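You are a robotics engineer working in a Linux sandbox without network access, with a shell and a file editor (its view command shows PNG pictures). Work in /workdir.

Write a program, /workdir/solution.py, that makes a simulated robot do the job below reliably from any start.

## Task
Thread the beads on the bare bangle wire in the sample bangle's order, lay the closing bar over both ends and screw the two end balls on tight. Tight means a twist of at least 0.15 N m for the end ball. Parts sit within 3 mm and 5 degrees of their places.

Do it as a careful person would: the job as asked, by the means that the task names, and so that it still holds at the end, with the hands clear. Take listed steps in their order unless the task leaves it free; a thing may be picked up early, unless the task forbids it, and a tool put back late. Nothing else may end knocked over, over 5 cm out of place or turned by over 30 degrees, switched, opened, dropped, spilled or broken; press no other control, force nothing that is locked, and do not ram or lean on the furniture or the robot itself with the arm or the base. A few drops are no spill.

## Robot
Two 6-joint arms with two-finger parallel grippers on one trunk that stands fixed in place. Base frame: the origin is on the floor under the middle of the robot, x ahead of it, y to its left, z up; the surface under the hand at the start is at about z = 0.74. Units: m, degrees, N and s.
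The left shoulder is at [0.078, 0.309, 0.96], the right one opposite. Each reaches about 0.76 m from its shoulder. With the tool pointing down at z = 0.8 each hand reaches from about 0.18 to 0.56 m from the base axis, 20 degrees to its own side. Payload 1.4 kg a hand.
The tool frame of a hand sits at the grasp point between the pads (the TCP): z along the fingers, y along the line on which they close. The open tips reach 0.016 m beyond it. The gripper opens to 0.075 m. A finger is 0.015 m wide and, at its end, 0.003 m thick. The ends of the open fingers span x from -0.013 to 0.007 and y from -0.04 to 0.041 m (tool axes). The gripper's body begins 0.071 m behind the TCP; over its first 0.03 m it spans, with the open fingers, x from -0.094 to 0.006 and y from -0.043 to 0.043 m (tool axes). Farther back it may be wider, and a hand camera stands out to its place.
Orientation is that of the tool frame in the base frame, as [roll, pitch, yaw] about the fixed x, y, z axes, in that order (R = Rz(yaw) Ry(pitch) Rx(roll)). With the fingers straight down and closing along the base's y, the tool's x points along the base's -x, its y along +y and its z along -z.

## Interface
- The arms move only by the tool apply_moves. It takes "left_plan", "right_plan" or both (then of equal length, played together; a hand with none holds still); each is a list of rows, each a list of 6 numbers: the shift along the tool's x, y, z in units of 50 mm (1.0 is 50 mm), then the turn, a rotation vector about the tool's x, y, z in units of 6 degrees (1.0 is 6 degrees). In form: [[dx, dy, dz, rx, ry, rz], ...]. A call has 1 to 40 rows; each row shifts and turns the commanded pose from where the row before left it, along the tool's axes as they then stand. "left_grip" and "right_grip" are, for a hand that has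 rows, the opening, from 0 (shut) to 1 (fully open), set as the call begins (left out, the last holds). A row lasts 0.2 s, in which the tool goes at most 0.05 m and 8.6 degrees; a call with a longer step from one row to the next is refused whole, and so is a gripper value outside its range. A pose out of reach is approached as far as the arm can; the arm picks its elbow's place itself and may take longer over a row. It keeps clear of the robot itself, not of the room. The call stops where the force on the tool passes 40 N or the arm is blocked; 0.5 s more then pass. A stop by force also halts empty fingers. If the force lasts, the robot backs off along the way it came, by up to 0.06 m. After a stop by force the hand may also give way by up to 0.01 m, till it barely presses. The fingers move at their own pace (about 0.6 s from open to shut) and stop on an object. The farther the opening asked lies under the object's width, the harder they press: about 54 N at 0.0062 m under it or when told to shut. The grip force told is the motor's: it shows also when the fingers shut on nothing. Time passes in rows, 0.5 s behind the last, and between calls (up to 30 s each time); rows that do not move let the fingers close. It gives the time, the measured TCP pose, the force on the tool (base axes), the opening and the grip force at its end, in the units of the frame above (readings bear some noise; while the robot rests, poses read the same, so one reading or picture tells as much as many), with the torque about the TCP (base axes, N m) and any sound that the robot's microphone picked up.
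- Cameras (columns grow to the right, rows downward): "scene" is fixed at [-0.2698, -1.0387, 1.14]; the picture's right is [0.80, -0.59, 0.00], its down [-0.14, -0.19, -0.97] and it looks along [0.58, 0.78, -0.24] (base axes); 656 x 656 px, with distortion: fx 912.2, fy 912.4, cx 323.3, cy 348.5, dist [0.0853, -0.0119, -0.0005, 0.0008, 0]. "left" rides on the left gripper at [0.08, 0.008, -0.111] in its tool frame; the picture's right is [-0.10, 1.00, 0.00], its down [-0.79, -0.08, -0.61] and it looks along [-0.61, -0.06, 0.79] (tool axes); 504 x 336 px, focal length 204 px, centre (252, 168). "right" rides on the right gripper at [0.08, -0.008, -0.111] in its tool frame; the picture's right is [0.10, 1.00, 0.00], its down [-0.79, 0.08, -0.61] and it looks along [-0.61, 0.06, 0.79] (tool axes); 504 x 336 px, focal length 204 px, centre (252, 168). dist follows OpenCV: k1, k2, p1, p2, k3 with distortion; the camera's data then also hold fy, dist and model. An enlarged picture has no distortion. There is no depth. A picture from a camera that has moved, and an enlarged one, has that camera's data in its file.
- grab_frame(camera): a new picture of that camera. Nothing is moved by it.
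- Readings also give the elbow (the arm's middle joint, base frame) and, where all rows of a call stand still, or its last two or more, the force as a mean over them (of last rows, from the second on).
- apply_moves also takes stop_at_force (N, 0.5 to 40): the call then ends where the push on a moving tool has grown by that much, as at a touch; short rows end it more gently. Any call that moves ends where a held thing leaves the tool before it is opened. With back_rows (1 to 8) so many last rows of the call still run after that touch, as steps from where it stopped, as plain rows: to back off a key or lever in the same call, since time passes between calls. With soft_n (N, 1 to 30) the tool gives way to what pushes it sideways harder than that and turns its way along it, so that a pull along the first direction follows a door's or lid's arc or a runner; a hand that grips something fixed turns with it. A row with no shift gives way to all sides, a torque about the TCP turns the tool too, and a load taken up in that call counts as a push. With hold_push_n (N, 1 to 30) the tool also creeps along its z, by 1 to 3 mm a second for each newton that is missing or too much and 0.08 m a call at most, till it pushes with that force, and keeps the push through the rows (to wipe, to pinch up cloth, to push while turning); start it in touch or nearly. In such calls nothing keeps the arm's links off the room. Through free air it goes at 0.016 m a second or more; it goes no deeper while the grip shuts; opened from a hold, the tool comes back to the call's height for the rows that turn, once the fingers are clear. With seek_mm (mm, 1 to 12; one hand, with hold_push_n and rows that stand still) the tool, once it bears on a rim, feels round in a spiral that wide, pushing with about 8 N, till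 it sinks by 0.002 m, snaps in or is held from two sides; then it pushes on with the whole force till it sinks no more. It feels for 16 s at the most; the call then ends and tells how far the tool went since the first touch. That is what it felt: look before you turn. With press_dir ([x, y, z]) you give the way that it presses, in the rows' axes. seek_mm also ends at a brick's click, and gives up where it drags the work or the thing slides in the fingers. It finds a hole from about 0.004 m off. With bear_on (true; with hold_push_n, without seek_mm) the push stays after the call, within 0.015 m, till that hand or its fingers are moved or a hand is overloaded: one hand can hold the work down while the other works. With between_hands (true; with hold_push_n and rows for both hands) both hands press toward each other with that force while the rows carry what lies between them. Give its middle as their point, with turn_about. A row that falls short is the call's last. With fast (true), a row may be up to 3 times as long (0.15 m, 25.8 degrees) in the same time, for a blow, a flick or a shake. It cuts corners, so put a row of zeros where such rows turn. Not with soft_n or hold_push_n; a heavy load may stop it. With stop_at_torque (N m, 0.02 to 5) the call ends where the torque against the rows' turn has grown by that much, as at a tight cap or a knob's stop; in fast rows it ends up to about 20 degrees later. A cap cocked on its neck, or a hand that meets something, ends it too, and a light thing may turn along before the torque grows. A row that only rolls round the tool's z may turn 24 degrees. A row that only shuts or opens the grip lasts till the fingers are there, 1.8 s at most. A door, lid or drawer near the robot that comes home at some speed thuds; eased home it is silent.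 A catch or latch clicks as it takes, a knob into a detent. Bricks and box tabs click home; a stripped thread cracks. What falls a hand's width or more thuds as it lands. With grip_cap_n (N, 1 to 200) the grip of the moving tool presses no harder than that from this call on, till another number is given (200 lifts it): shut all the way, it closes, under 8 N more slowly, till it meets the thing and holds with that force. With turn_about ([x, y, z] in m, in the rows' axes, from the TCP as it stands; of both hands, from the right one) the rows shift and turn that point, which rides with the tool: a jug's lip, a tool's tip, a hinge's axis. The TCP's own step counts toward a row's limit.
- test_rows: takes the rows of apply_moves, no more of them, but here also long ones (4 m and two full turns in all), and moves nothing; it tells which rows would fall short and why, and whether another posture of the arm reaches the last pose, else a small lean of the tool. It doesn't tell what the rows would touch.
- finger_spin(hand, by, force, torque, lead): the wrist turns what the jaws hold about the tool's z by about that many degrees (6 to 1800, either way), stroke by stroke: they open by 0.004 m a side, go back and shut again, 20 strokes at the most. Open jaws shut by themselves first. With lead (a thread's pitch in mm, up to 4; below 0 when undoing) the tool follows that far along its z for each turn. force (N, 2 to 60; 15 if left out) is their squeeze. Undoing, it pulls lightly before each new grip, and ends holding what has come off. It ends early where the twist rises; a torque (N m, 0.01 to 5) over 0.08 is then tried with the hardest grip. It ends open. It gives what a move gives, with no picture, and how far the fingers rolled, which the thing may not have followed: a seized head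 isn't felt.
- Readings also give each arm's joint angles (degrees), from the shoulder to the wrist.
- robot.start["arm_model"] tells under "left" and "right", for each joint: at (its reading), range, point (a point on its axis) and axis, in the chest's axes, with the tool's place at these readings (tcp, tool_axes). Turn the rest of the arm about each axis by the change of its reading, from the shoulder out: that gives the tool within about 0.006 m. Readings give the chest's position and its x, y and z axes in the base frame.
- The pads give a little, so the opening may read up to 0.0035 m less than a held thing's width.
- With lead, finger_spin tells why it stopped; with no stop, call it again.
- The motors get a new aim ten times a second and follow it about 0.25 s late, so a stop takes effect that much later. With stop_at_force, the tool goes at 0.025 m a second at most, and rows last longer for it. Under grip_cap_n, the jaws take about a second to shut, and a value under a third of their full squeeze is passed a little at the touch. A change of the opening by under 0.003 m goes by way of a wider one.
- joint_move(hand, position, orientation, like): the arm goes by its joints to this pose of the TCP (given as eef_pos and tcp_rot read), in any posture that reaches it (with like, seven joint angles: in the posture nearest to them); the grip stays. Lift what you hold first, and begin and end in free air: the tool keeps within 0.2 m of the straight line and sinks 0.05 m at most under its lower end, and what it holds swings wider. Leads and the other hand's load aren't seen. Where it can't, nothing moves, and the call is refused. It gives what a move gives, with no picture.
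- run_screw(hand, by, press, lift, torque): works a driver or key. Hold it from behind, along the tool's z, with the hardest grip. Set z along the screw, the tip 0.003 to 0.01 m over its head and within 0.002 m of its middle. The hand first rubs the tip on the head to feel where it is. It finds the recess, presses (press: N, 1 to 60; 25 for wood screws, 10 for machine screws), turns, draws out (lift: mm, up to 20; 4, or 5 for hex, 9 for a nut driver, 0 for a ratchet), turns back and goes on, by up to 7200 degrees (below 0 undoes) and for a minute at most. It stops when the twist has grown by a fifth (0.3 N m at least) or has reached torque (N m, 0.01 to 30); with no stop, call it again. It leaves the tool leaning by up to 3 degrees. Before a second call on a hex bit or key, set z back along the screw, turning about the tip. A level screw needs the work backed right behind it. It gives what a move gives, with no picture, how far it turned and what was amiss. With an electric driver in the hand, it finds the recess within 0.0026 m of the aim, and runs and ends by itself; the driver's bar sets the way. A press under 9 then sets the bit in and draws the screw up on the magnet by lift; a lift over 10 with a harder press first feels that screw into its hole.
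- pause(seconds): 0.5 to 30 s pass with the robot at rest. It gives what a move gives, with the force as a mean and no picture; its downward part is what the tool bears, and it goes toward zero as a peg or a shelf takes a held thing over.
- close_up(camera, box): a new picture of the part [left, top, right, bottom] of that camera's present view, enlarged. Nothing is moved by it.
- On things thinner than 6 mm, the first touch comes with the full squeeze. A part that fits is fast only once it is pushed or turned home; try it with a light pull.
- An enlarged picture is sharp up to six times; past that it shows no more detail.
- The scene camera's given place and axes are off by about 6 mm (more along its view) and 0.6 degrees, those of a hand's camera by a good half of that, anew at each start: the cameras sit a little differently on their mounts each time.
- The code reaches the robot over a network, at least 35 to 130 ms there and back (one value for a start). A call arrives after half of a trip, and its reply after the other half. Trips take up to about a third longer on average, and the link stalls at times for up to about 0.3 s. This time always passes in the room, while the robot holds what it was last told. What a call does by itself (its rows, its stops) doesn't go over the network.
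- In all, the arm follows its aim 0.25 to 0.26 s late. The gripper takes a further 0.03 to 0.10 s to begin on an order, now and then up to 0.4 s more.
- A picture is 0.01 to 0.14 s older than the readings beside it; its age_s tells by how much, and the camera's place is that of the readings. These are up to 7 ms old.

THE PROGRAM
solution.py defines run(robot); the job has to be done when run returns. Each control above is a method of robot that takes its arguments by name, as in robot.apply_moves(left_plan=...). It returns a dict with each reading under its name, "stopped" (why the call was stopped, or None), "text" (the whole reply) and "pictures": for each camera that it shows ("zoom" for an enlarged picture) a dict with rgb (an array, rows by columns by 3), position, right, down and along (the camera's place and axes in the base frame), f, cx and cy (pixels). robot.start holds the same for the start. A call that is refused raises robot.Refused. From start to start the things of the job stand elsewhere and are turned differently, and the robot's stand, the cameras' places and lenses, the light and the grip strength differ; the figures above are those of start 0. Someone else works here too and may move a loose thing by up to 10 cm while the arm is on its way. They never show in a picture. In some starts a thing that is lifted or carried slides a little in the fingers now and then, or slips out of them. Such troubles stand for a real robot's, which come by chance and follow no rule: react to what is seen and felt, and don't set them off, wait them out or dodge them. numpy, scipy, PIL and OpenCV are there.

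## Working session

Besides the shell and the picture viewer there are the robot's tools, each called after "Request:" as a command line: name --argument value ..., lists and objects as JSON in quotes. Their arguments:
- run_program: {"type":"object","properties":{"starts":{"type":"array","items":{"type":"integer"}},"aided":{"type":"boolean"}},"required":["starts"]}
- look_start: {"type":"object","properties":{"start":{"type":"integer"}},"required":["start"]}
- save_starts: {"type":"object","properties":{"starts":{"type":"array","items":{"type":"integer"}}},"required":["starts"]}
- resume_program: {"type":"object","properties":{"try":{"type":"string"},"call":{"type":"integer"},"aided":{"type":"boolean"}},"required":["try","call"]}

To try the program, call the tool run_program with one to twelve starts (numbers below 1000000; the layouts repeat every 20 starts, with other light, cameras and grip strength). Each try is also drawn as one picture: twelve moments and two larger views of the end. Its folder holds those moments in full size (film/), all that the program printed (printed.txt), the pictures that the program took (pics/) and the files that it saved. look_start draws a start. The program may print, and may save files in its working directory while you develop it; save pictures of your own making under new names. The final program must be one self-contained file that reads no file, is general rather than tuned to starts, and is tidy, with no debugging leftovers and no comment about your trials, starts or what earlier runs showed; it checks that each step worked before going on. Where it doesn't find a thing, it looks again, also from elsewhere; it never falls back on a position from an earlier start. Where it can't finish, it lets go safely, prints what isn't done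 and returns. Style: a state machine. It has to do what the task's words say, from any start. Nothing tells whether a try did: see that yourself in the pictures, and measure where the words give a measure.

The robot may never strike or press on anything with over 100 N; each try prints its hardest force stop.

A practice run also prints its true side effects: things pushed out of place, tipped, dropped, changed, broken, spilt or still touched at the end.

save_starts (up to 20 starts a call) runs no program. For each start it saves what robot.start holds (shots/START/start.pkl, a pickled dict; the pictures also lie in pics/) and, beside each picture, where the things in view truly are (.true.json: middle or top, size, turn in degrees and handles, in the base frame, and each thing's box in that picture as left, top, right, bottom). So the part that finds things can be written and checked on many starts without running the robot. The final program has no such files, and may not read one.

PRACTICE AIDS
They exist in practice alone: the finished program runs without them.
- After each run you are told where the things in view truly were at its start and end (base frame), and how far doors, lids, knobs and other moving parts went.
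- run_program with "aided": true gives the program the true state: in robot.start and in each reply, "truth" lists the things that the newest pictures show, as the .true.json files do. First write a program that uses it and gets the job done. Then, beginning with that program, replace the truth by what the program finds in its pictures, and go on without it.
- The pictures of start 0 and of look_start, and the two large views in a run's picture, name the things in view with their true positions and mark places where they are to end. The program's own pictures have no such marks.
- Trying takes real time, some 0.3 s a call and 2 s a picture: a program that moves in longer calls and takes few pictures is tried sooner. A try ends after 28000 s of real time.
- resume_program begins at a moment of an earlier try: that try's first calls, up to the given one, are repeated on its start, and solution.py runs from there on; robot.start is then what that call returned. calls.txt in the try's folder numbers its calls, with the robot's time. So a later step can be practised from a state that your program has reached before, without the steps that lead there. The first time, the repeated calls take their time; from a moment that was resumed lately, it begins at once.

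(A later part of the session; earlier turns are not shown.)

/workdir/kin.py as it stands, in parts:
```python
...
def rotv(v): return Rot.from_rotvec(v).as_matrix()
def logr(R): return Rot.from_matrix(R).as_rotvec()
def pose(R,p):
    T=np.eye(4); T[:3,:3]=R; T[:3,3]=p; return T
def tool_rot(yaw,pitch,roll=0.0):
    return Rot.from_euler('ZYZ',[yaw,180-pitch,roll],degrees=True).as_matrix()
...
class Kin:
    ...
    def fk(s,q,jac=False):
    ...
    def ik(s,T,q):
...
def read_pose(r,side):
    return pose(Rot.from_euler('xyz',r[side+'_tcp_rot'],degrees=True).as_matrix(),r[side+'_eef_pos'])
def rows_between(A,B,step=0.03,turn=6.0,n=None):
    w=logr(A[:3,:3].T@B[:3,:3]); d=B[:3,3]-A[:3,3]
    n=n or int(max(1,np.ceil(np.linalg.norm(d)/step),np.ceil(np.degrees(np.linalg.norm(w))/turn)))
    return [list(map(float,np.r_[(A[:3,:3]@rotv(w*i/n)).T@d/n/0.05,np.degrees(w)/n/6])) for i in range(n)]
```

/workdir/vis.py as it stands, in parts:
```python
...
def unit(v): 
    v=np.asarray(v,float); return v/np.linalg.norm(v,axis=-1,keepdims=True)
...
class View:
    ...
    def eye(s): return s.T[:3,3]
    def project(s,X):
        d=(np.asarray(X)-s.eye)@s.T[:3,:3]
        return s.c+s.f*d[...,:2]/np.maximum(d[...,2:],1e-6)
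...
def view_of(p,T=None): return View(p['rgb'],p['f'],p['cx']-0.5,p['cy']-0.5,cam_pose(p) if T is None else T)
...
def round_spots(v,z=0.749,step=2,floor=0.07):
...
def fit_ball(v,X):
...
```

View /workdir/tmp/a.jpg

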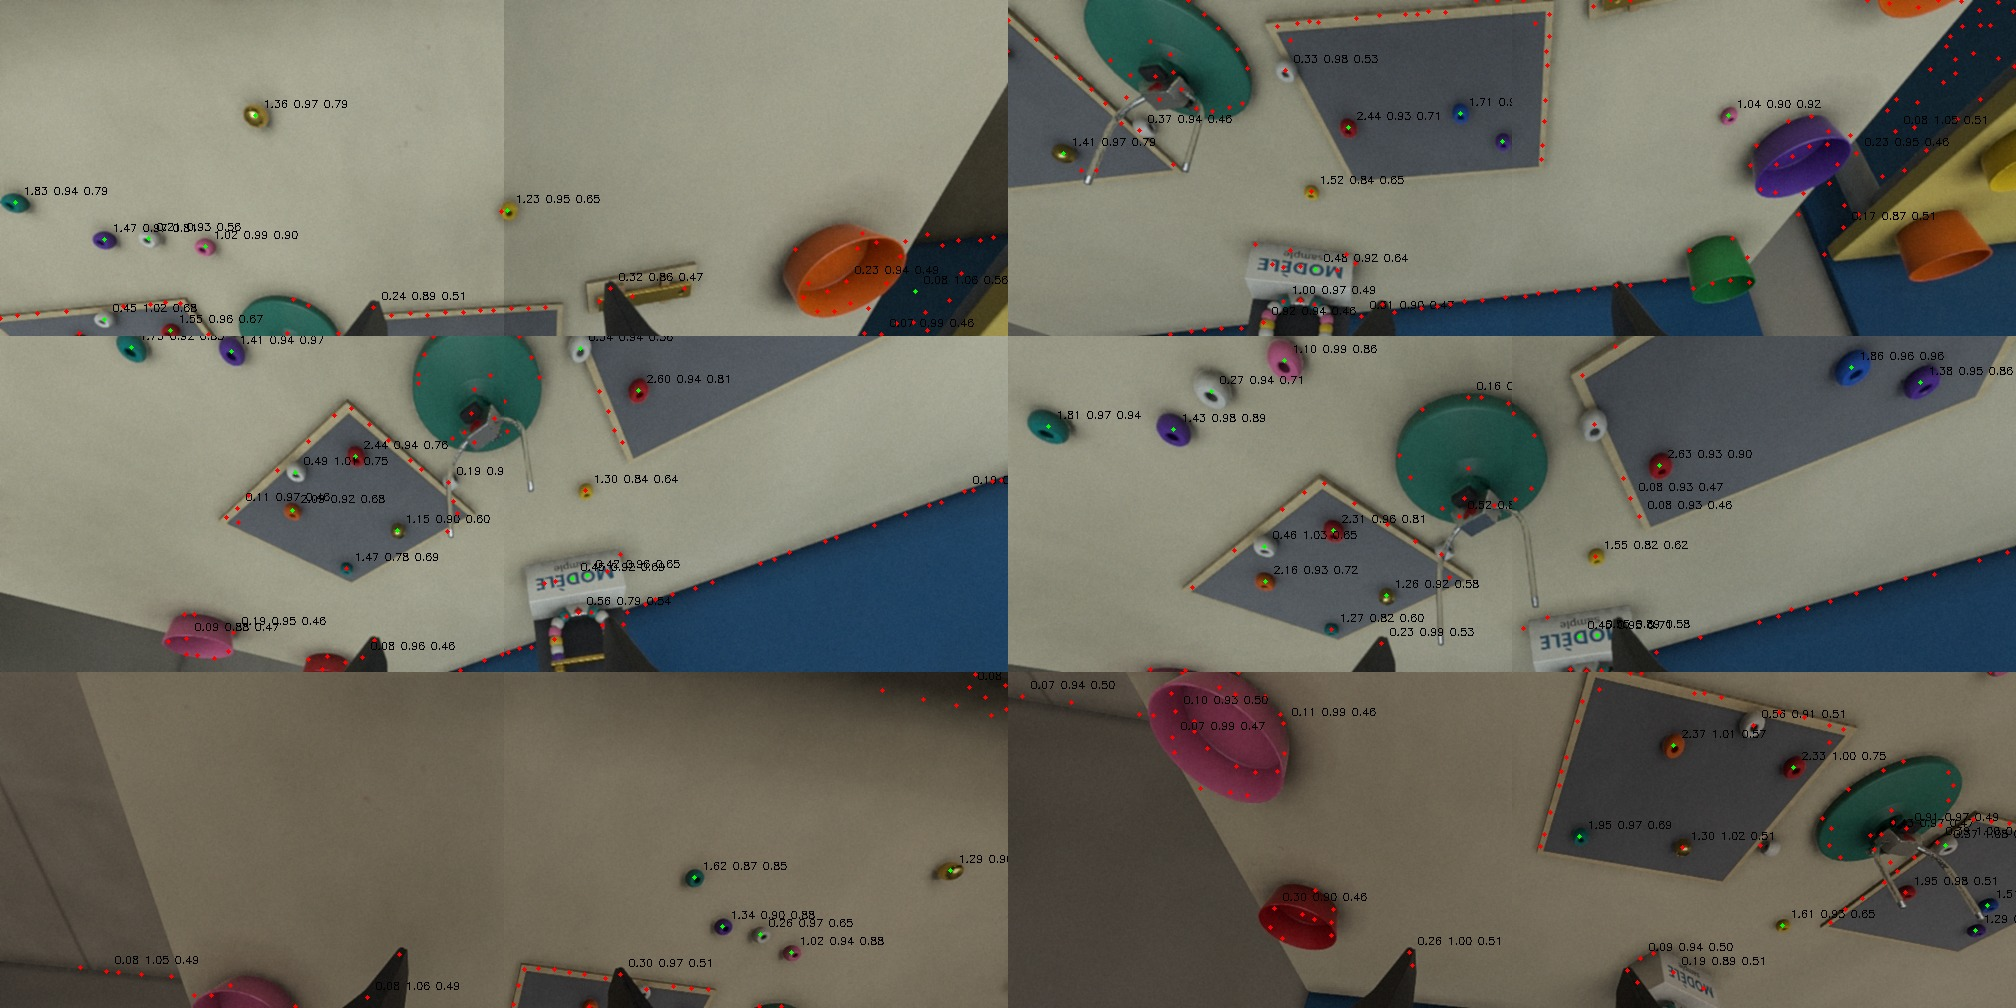

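```bash
cd /workdir && cat > an3.py <<'EOF'
import pickle,sys,time,os
from vis import *
from scipy.optimize import least_squares
np.set_printoptions(precision=2,suppress=True,linewidth=200,floatmode='fixed',sign=' ')
for run in sys.argv[1:]:
  s,log=pickle.load(open(f'runs/{run}/log.pkl','rb'))
  tr={tuple(t['centre']):t['name'] for l in log for t in l[5] if 'bead' in t['name'].split() or 'ball' in t['name']}
  P=np.array([k for k,n in tr.items() if 'white' not in n and 'dish' not in n])
  for side in ('left','right'):
    k=Kin(s,side); views={}
    for l in log:
        if l[0]!=side or l[1][0]!='view': continue
        v=view_of(l[4]); M=read_pose(l[3],side); q,_=k.ik(M,np.radians(l[3][side+'_joint angles'])[J]); qc,_=k.ik(l[2],q)
        e=views.setdefault(l[1][1],dict(q=q,qc=qc,M=M,C=v.T,d=[]))
        for X,sc in round_spots(v,floor=0.85):
            d,rr,g,_,_,_=fit_ball(v,X); u=v.project(v.eye+d)
            if g>0.55 and 0.75<rr<1.25 and 22<u[0]<482 and 22<u[1]<314: e['d'].append(d@v.T[:3,:3])
    V=[e for e in views.values() if len(e['d'])]
    mounts=[np.linalg.inv(e['M'])@e['C'] for e in V]
    mount=pose(Rot.from_matrix([m[:3,:3] for m in mounts]).mean().as_matrix(),np.mean([m[:3,3] for m in mounts],0))
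    print(run,side,'mount',mount[:3,3]*1e3,np.std([m[:3,3] for m in mounts],0)*1e3,np.degrees(logr(mount[:3,:3])),np.degrees(np.std([logr(mount[:3,:3].T@m[:3,:3]) for m in mounts],0)))
    def grav(q):
        T,Jm=k.fk(q,True)
        # hand mass only + links
        Rs=rotv(k.ax*(q-k.q0)[:,None]); A=[];Pp=[];TT=np.eye(4)
        for i in range(6):
            A.append(TT[:3,:3]@k.ax[i]); Pp.append(TT[:3,:3]@k.pt[i]+TT[:3,3]); TT=TT@pose(Rs[i],k.pt[i]-Rs[i]@k.pt[i])
        ms=[(1,1.3,(Pp[1]+Pp[2])/2),(2,0.9,(Pp[2]+Pp[3])/2),(3,.45,(Pp[3]+Pp[4])/2),(4,.4,Pp[5]),(5,.7,(T@[-.0445,0,-.1,1])[:3])]
        return np.array([sum(m*np.cross(c-Pp[i],[0,0,-9.8])@A[i] for j,m,c in ms if j>=i) for i in range(6)])
    for e in V: e['g']=grav(e['q'])
    def cam(e,x):
        dq=np.radians(x[6:12]+x[12:18]*e['g']+x[18:24]*np.tanh(e['g']/0.1)+x[24:30]*np.tanh(np.degrees(e['qc']-e['q'])/0.15))
        return pose(rotv(np.radians(x[30:33])),x[33:36]/1e3)@e['M']@np.linalg.inv(k.fk(e['q']))@k.fk(e['q']+dq)@np.linalg.inv(e['M'])@e['C']@pose(rotv(np.radians(x[:3])),x[3:6]/1e3)
    def match(x,th):
        for e in V:
            C=cam(e,x); D=unit((P-C[:3,3])@C[:3,:3]); dd=np.linalg.norm(np.array(e['d'])[:,None]-D[None],axis=2)
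            e['m']=[(i,dd[i].argmin()) for i in range(len(dd)) if dd[i].min()<np.radians(th)]
    def res(x,dP):
        out=[]
        for e in V:
            C=cam(e,x); D=unit((P+dP-C[:3,3])@C[:3,:3])
            out+=[np.degrees(D[j]-e['d'][i]) for i,j in e['m']]
        return np.array(out)
    x=np.zeros(36)
    prior=np.array([1]*3+[5]*3+[3]*6+[.1,.1,.1,.5,1,1]+[.3]*12+[.5]*3+[3]*3)
    for name,idx,th in [('off',range(12),8),('off',range(12),2),('off',range(12),1),('+flex',range(18),1),('+gsign',range(24),1),('+back',range(30),1),('+base',range(36),1)]:
        idx=list(idx); match(x,th); n=len(idx)
        def f(y):
            xx=np.zeros(36); xx[idx]=y[:n]; return np.r_[res(xx,y[n:].reshape(-1,3)/1e3).ravel()/0.05,y[:n]/prior[idx],y[n:]/0.3]
        y=least_squares(f,np.r_[x[idx],np.zeros(P.size)],loss='soft_l1',f_scale=3).x; x=np.zeros(36); x[idx]=y[:n]
        r=np.linalg.norm(res(x,y[n:].reshape(-1,3)/1e3),axis=1)
        if th==1: print(f'  {name:7s} n={len(r)} rms {np.sqrt((r**2).mean()):.3f} med {np.median(r):.3f}',*[x[i:i+6] for i in range(0,n,6)])
EOF
python3 an3.py 005_start3 005_start16
```

```text
005_start3 left mount [  79.65    8.43 -110.56] [ 0.34  0.61  0.49] [-28.54 -31.39  91.76] [ 0.03  0.11  0.15]
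  off     n=61 rms 0.284 med 0.214 [ 0.29 -0.64  2.29  0.02  2.22  4.11] [ 0.68 -0.35  0.71 -3.12  1.01  1.27]
  +flex   n=61 rms 0.182 med 0.105 [ 0.31  0.09  1.21 -0.63  2.11  8.26] [ 0.73 -3.67  4.19 -4.12  0.94  0.12] [-0.00  0.20 -0.21  0.17  1.48 -0.01]
  +gsign  n=63 rms 0.186 med 0.108 [ 0.10  0.41  0.95 -1.52  0.20  9.03] [ 0.66 -3.86  5.70 -3.63  0.83 -0.28] [-0.00  0.22 -0.57  0.66  4.33  0.00] [ 0.00 -0.04  0.05 -0.17 -0.49  0.00]
  +back   n=63 rms 0.174 med 0.091 [-0.01  0.52  0.80 -1.46  1.17  6.81] [ 0.68 -3.57  5.09 -4.20  0.78 -0.37] [-0.00  0.23 -0.40  0.11  3.94 -0.00] [-0.00 -0.03  0.04  0.10 -0.50 -0.00] [ 0.01 -0.13 -0.12 -0.10  0.06  0.14]
  +base   n=63 rms 0.073 med 0.039 [ 0.26  0.23  0.14  2.76 -1.26  9.88] [ 0.56 -0.34  1.28 -4.00  1.09 -0.97] [ 0.00  0.07 -0.17  0.39  0.24 -0.01] [ 0.00 -0.00  0.01  0.16  0.01 -0.01] [-0.10 -0.02 -0.00  0.01 -0.04  0.02] [-0.16 -0.60  0.28 -3.76 -4.65 -0.29]
005_start3 right mount [  80.50   -8.24 -110.64] [ 0.61  0.60  0.77] [-30.57 -27.71  81.09] [ 0.10  0.09  0.21]
  off     n=53 rms 0.285 med 0.207 [ 0.27 -1.03  1.48 -2.55  4.17 -2.73] [-0.88  1.08 -0.19  2.49 -1.98 -5.20]
  +flex   n=59 rms 0.250 med 0.148 [ 0.34 -0.70  1.80 -3.56  0.83  1.41] [-0.96  2.16 -4.00  3.03 -1.91 -5.49] [-0.00 -0.09  0.46  0.43 -0.72 -0.01]
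  +gsign  n=63 rms 0.234 med 0.164 [ 0.62 -1.39  2.74 -1.00  1.00  0.57] [-0.83  2.00 -4.39  1.00 -1.85 -6.68] [-0.00 -0.10  0.62 -0.00 -4.72 -0.01] [ 0.00  0.02 -0.04  1.69  0.65 -0.01]
  +back   n=63 rms 0.210 med 0.137 [ 0.73 -2.05  3.62  0.59  0.10  1.08] [-0.79  1.94 -3.44  1.60 -1.85 -7.76] [ 0.00 -0.08  0.36  0.49 -4.99  0.00] [ 0.00  0.02 -0.03  1.14  0.78  0.00] [-0.21  0.03  0.16  0.24 -0.06 -0.16]
  +base   n=63 rms 0.118 med 0.071 [ 0.63 -1.26  1.79  0.96  1.55  2.21] [-1.53 -0.87 -0.11  0.84 -1.97 -5.42] [ 0.00  0.08  0.36  0.30 -0.52  0.00] [-0.00 -0.01 -0.00  1.05  0.36  0.00] [-0.09 -0.14 -0.07  0.05  0.00 -0.07] [ 0.11 -0.50  1.38 14.87 -1.85  1.32]
005_start16 left mount [  81.05    7.70 -110.93] [ 0.11  0.40  0.30] [-28.44 -31.41  91.79] [ 0.04  0.04  0.05]
  off     n=77 rms 0.137 med 0.123 [-0.16  0.43 -0.11 -1.18  3.12  3.95] [ 0.22  0.24 -0.04 -0.12  0.80 -0.29]
  +flex   n=77 rms 0.134 med 0.117 [-0.11  0.18  0.16 -0.54  2.42  4.75] [ 0.21  0.24 -0.83 -0.00  0.82  0.05] [-0.00 -0.00  0.11  0.11 -0.23 -0.03]
  +gsign  n=77 rms 0.127 med 0.100 [ 0.01  0.22  0.16 -1.03  2.97  4.79] [ 0.27  0.11 -0.52 -0.43  0.88  0.05] [-0.00  0.01  0.08  0.07 -2.80 -0.03] [-0.00  0.00 -0.01  0.27  0.53 -0.02]
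  +back   n=77 rms 0.114 med 0.092 [ 0.13  0.05  0.26 -0.01  2.36  5.65] [ 0.38 -0.06 -0.33 -0.72  0.97  0.31] [-0.00  0.01  0.05  0.16 -0.24 -0.03] [ 0.00 -0.00 -0.00  0.53 -0.08 -0.03] [ 0.03  0.04  0.01  0.02 -0.17 -0.02]
  +base   n=77 rms 0.088 med 0.075 [ 0.19  0.15  0.20 -0.49  4.69  5.44] [-0.68  0.18  0.17 -0.17  0.79  0.32] [ 0.00  0.04 -0.02  0.16 -0.82 -0.03] [ 0.00  0.00  0.00  0.05  0.21 -0.03] [ 0.02 -0.01  0.01  0.01 -0.04 -0.02] [-0.01 -1.01 -1.15 11.20  2.23 -5.94]
005_start16 right mount [  80.36   -7.57 -110.84] [ 0.24  0.13  0.26] [-30.59 -27.78  81.10] [ 0.02  0.04  0.03]
  off     n=61 rms 0.172 med 0.151 [-0.02 -0.06 -0.09 -2.06  5.45 -1.67] [-0.73  0.12  0.73 -1.35 -3.24 -1.84]
  +flex   n=61 rms 0.124 med 0.093 [ 0.22 -0.24  0.21 -1.77  5.79  1.38] [-0.83 -1.70  0.99 -1.99 -3.36 -2.23] [-0.00  0.09  0.20  0.00  0.17  0.00]
  +gsign  n=61 rms 0.111 med 0.080 [ 0.19 -0.21  0.22 -2.04  5.02  1.03] [-0.78 -1.60  0.73 -2.96 -3.30 -2.26] [ 0.00  0.08  0.24 -0.18  0.35  0.01] [-0.00 -0.02  0.01  1.09 -0.09  0.01]
  +back   n=61 rms 0.089 med 0.083 [ 0.14 -0.10  0.06 -2.32  3.63  2.67] [-0.94 -1.76  1.60 -2.37 -3.39 -2.23] [-0.00  0.08  0.03  0.24 -0.04  0.02] [ 0.00 -0.02  0.02  0.67  0.14  0.02] [-0.14  0.03  0.08  0.09  0.02 -0.03]
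  +base   n=61 rms 0.058 med 0.037 [ 0.15 -0.09 -0.04 -1.75  3.39  2.19] [-1.29 -0.19  0.66 -1.96 -3.52 -2.00] [ 0.00  0.04  0.01  0.30 -1.27 -0.00] [-0.00 -0.00  0.01  0.29  0.36 -0.00] [-0.14  0.01  0.04  0.05 -0.01 -0.04] [-0.14 -0.71  0.42  4.52 -5.69 -2.02]
```

```bash
cd /workdir && python3 - <<'EOF'
import re
t=open('an3.py').read()
t=t.replace("@np.linalg.inv(e['M'])@e['C']@pose","@mount@pose")
t=t.replace("('+flex',range(18),1),('+gsign',range(24),1),('+back',range(30),1),('+base',range(36),1)","('+flex',range(18),1),('+gsign',range(24),1),('+back',range(30),1),('off+t',list(range(12))+[33,34,35],1),('off+base',list(range(12))+list(range(30,36)),1),('flex+t',list(range(18))+[33,34,35],1),('flex+b',list(range(18))+list(range(30,36)),1),('all',range(36),1)")
t=t.replace("for i in range(0,n,6)]","for i in range(0,36,6) if x[i:i+6].any()]")
open('an3.py','w').write(t)
EOF
python3 an3.py 005_start3 005_start16
```

```text
005_start3 left mount [  79.65    8.43 -110.56] [ 0.34  0.61  0.49] [-28.54 -31.39  91.76] [ 0.03  0.11  0.15]
  off     n=62 rms 0.273 med 0.187 [ 0.41  0.44  1.01 -5.10  2.07  4.26] [ 0.47 -0.50  0.93 -3.38  0.80 -0.55]
  +flex   n=62 rms 0.201 med 0.134 [ 0.41  0.45  0.76 -2.83  1.47  7.79] [ 0.59 -3.41  3.79 -4.28  0.80 -0.54] [ 0.00  0.17 -0.15  0.17  1.11 -0.03]
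  +gsign  n=63 rms 0.206 med 0.125 [ 0.32  0.46  0.71 -2.32  0.74  7.89] [ 0.62 -3.53  4.02 -4.16  0.80 -0.53] [-0.00  0.18 -0.20  0.25  2.05 -0.02] [-0.00 -0.03  0.04 -0.05 -0.16 -0.01]
  +back   n=63 rms 0.199 med 0.117 [ 0.18  0.50  0.74 -2.34  0.97  6.69] [ 0.63 -3.58  3.69 -4.67  0.76 -0.45] [-0.00  0.20 -0.07 -0.14  1.77 -0.02] [ 0.00 -0.03  0.03  0.24 -0.13 -0.02] [ 0.05 -0.12 -0.08 -0.06  0.01  0.09]
  off+t   n=63 rms 0.127 med 0.091 [ 0.18  0.26  0.15  1.88 -0.95  7.65] [ 0.23  0.07  0.53 -3.97  1.02 -0.98] [  0.00   0.00   0.00 -13.28  -1.71   2.42]
  off+base n=63 rms 0.124 med 0.089 [ 0.32  0.24  0.09  2.26  0.30  7.78] [ 0.59  0.55  0.39 -4.02  1.02 -0.99] [-0.14 -0.64  0.39 -2.59 -4.38 -0.83]
  flex+t  n=63 rms 0.105 med 0.069 [ 0.21  0.24  0.12  2.01 -2.50 10.06] [ 0.19 -1.20  0.65 -4.05  1.02 -1.02] [-0.00  0.06  0.07  0.33  0.36 -0.01] [  0.00   0.00   0.00 -12.53  -2.35   2.10]
  flex+b  n=63 rms 0.100 med 0.068 [ 0.26  0.21  0.07  2.33 -2.84 11.54] [ 0.52 -0.57  0.26 -4.15  1.02 -1.04] [-0.00  0.05  0.12  0.42  0.79 -0.01] [-0.15 -0.63  0.36 -2.69 -4.95  1.43]
  all     n=63 rms 0.069 med 0.049 [ 0.44  0.19  0.09  2.16 -3.79 12.32] [ 0.50 -0.06  0.32 -4.78  1.11 -1.18] [-0.00  0.03  0.06  0.50 -1.64 -0.02] [ 0.00 -0.00  0.00  0.43  0.43 -0.02] [-0.08  0.01  0.07  0.07 -0.08 -0.04] [-0.37 -0.64  0.38 -4.42 -8.16  4.57]
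005_start3 right mount [  80.50   -8.24 -110.64] [ 0.61  0.60  0.77] [-30.57 -27.71  81.09] [ 0.10  0.09  0.21]
  off     n=58 rms 0.283 med 0.203 [ 0.59  0.24  0.50 -8.25  5.02  1.30] [-0.88  0.84  0.20  2.22 -1.92 -3.64]
  +flex   n=60 rms 0.233 med 0.134 [ 0.31  0.45  0.59 -7.53  0.32  3.96] [-1.08  1.79 -2.16  2.94 -1.87 -3.92] [ 0.00 -0.06  0.13  0.82 -0.41 -0.00]
  +gsign  n=63 rms 0.233 med 0.164 [ 0.39  0.37  0.40 -5.91 -0.70  0.88] [-1.02  2.26 -2.18  1.56 -1.83 -3.84] [-0.00 -0.09  0.07  0.49 -3.17 -0.00] [-0.00  0.02 -0.02  1.56  0.36 -0.00]
  +back   n=63 rms 0.178 med 0.118 [ 0.61  0.30  0.44 -7.20 -0.76  1.05] [-0.91  2.59 -2.31  2.19 -1.80 -3.95] [ 0.00 -0.10 -0.03  0.73 -3.87 -0.00] [ 0.00  0.02 -0.02  1.25  0.64 -0.00] [-0.26  0.09  0.28  0.33  0.01 -0.09]
  off+t   n=63 rms 0.184 med 0.134 [ 0.53  0.10 -0.07 -2.61  4.70 -2.01] [-0.14  0.52  0.32  2.91 -1.87 -3.14] [ 0.00  0.00  0.00 14.09 -3.73 -0.90]
  off+base n=63 rms 0.177 med 0.115 [ 0.64  0.14  0.05 -3.46  5.57 -1.96] [-1.43  1.05  0.14  2.87 -1.85 -3.14] [-0.07 -0.71  1.25 16.63 -4.99 -4.50]
  flex+t  n=63 rms 0.156 med 0.135 [ 0.58  0.07 -0.14 -2.22  3.98  0.08] [-0.24 -1.23  2.32  2.97 -1.99 -3.18] [ 0.00  0.10 -0.31  0.68  0.18 -0.01] [ 0.00  0.00  0.00 15.49 -3.11 -4.43]
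  flex+b  n=63 rms 0.152 med 0.122 [ 0.59  0.11 -0.03 -2.90  3.44  0.79] [-1.47 -0.53  1.84  2.94 -1.95 -3.19] [ 0.00  0.08 -0.27  0.73  0.38 -0.01] [-0.06 -0.48  1.19 14.72 -4.64 -5.10]
  all     n=63 rms 0.111 med 0.093 [ 0.61  0.13  0.10 -4.38  2.49  0.17] [-1.62 -0.18  0.76  1.82 -1.89 -3.54] [ 0.00  0.04 -0.12  0.48 -0.02  0.01] [ 0.00 -0.00  0.01  1.22  0.11  0.01] [-0.15 -0.01  0.14  0.20  0.07 -0.07] [-0.07 -0.28  1.07 10.25 -2.00 -3.53]
005_start16 left mount [  81.05    7.70 -110.93] [ 0.11  0.40  0.30] [-28.44 -31.41  91.79] [ 0.04  0.04  0.05]
  off     n=77 rms 0.153 med 0.117 [-0.16  0.21  0.23 -0.53  3.69  3.68] [ 0.24  0.45 -0.22 -0.03  0.81  0.12]
  +flex   n=77 rms 0.147 med 0.117 [-0.11  0.18  0.20 -0.42  2.42  5.52] [ 0.20 -0.08 -0.05 -0.02  0.80  0.08] [-0.00  0.03 -0.03  0.36 -0.05 -0.03]
  +gsign  n=77 rms 0.140 med 0.116 [ 0.00  0.19  0.23 -0.73  2.98  5.34] [ 0.26 -0.15  0.20 -0.58  0.86  0.12] [ 0.00  0.03 -0.05  0.28 -2.37 -0.03] [ 0.00 -0.00  0.00  0.42  0.48 -0.03]
  +back   n=77 rms 0.132 med 0.108 [ 0.12  0.17  0.16 -0.25  2.71  6.07] [ 0.33 -0.36  0.37 -0.90  0.91  0.13] [ 0.00  0.04 -0.07  0.33 -0.08 -0.03] [-0.00 -0.00  0.00  0.67 -0.08 -0.03] [ 0.05  0.01  0.00  0.03 -0.14 -0.00]
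  off+t   n=77 rms 0.145 med 0.126 [-0.14  0.25  0.34 -1.46  4.06  3.40] [ 0.40  0.28 -0.37  0.35  0.76  0.23] [ 0.00  0.00  0.00  2.70  1.51 -2.12]
  off+base n=77 rms 0.123 med 0.099 [ 0.11  0.17  0.14 -0.18  6.33  3.62] [-0.89  1.36 -0.64  0.20  0.78  0.26] [ 0.02 -1.32 -1.29 13.78  2.16 -8.49]
  flex+t  n=77 rms 0.125 med 0.101 [ 0.08  0.26  0.33 -1.24  6.76  2.47] [ 0.44 -1.53  1.36  0.38  0.73  0.23] [-0.00  0.10 -0.20  0.14 -0.56 -0.02] [ 0.00  0.00  0.00  5.12  1.11 -8.94]
  flex+b  n=77 rms 0.113 med 0.096 [ 0.13  0.19  0.17 -0.32  6.48  3.70] [-0.70 -0.23  0.68  0.24  0.75  0.24] [-0.00  0.07 -0.15  0.21 -0.16 -0.04] [  0.06  -0.92  -1.11  10.82   2.49 -10.31]
  all     n=77 rms 0.106 med 0.078 [ 0.27  0.20  0.19 -0.41  6.47  4.77] [-0.75  0.00  0.61 -0.09  0.72  0.26] [-0.00  0.07 -0.15  0.25 -0.68 -0.04] [ 0.00  0.00  0.01  0.17  0.12 -0.03] [ 0.04 -0.04  0.01  0.02 -0.02 -0.02] [ 0.00 -1.06 -1.16 11.58  2.31 -9.02]
005_start16 right mount [  80.36   -7.57 -110.84] [ 0.24  0.13  0.26] [-30.59 -27.78  81.10] [ 0.02  0.04  0.03]
  off     n=61 rms 0.173 med 0.149 [-0.05 -0.06 -0.08 -2.21  5.59 -2.09] [-0.74  0.09  0.92 -1.54 -3.26 -1.87]
  +flex   n=61 rms 0.130 med 0.093 [ 0.12 -0.04 -0.03 -2.63  5.01  1.17] [-0.82 -1.66  0.96 -2.05 -3.35 -1.94] [-0.00  0.09  0.21  0.09  0.21  0.00]
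  +gsign  n=61 rms 0.121 med 0.076 [ 0.15 -0.03 -0.02 -2.72  4.86  0.90] [-0.78 -1.63  0.89 -2.98 -3.30 -1.97] [ 0.00  0.08  0.23 -0.08 -0.16  0.01] [ 0.00 -0.02  0.01  0.95  0.03  0.01]
  +back   n=61 rms 0.092 med 0.081 [ 0.08 -0.01 -0.05 -2.51  3.15  2.74] [-0.96 -1.78  1.84 -2.32 -3.43 -2.14] [-0.00  0.08 -0.01  0.42 -0.57  0.02] [-0.00 -0.02  0.02  0.47  0.27  0.02] [-0.16  0.01  0.08  0.11 -0.00 -0.04]
  off+t   n=61 rms 0.135 med 0.127 [-0.04 -0.23 -0.45  0.29  5.15 -1.70] [-0.46  0.24  0.72 -1.62 -3.49 -1.59] [ 0.00  0.00  0.00 -0.27 -6.40  1.36]
  off+base n=61 rms 0.119 med 0.102 [-0.12 -0.10 -0.12 -1.80  3.78 -1.68] [-0.69  0.24  0.83 -1.85 -3.49 -1.66] [ -0.58  -0.39   0.08   2.22 -12.98  -0.95]
  flex+t  n=61 rms 0.111 med 0.076 [ 0.09 -0.21 -0.42  0.09  5.32  0.20] [-0.49 -1.46  0.82 -1.72 -3.52 -1.62] [-0.00  0.07  0.14  0.07  0.13 -0.02] [ 0.00  0.00  0.00  1.38 -5.42 -1.64]
  flex+b  n=61 rms 0.102 med 0.062 [-0.06 -0.08 -0.10 -1.93  3.07  0.18] [-0.65 -0.90  0.56 -1.85 -3.50 -1.71] [ 0.00  0.05  0.13  0.13 -0.00 -0.03] [ -0.53  -0.26   0.01   1.64 -11.71  -2.02]
  all     n=61 rms 0.064 med 0.043 [ 0.05  0.00 -0.02 -2.39  2.46  2.15] [-1.23 -0.22  0.88 -1.94 -3.55 -2.01] [-0.00  0.03 -0.02  0.48 -1.79 -0.00] [-0.00 -0.00  0.01  0.10  0.46 -0.00] [-0.16 -0.01  0.04  0.07 -0.03 -0.06] [-0.25 -0.63  0.27  3.39 -6.59 -1.82]
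```

```bash
cd /workdir && cat kin.py > solution.py; cat >> solution.py <<'EOF'
import pickle,time
def proj(p,X):
    d=np.array(X)-p['position']
    return p['cx']+p['f']*(d@p['right'])/(d@p['along']), p['cy']+p['f']*(d@p['down'])/(d@p['along'])
def run(robot):
    s=robot.start; log=[]
    cmd={a:read_pose(s,a) for a in ('left','right')}
    last={}
    def go(a,T,grip=None,**kw):
        args={a+'_plan':rows_between(cmd[a],T,**kw)+[[0]*6]}
        if grip is not None: args[a+'_grip']=grip
        r=robot.apply_moves(**args); cmd[a]=T.copy()
        r.pop('truth',None); last[a]=r
        if r['stopped']: print(r['stopped'])
        if 'short' in r['text']: print(r['text'])
    def snap(a,box,tag,cam=None):
        r=robot.close_up(camera=cam or a,box=box); p=r['pictures']['zoom']
        log.append((a,tag,cmd[a].copy(),last[a],p,r.get('truth')))
    for a,sg in (('left',1),('right',-1)):
        go(a,pose(tool_rot(0,-5),[0.3,sg*0.3,1.0]))
    for a,sg in (('left',1),('right',-1)):
        for g in (1,0.4):
            go(a,cmd[a],grip=g,n=4)
            snap(a,[168,100,336,212],('finger3',g))
        go(a,cmd[a],grip=1,n=3)
        k=0
        for yaw,pitch,roll,p in [(0,-5,0,[.30,.3,1.0]),(0,8,0,[.46,.3,.98]),(0,25,0,[.53,.3,.98]),(-30,22,0,[.46,.08,1.0]),
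              (-25,35,0,[.36,.14,1.0]),(-45,0,0,[.31,.08,1.0])]:
            go(a,pose(tool_rot(sg*yaw,pitch,sg*roll),np.array(p)*[1,sg,1]))
            snap(a,[0,0,270,180],('view',k)); snap(a,[234,0,504,180],('view',k))
            if k==1:
                u,v=proj(s['pictures']['scene'],np.array(p)*[1,sg,1])
                for h,dv in ((30,0),(170,-100)):
                    try: snap(a,[u-h,max(0,v-h+dv),u+h,v+h+dv],('side',k),'scene')
                    except Exception as e: pass
            k+=1
        go(a,pose(tool_rot(0,-5),[0.3,sg*0.3,1.0]))
    pickle.dump((s,log),open('log.pkl','wb'))
EOF
```

```text
(no output)
```

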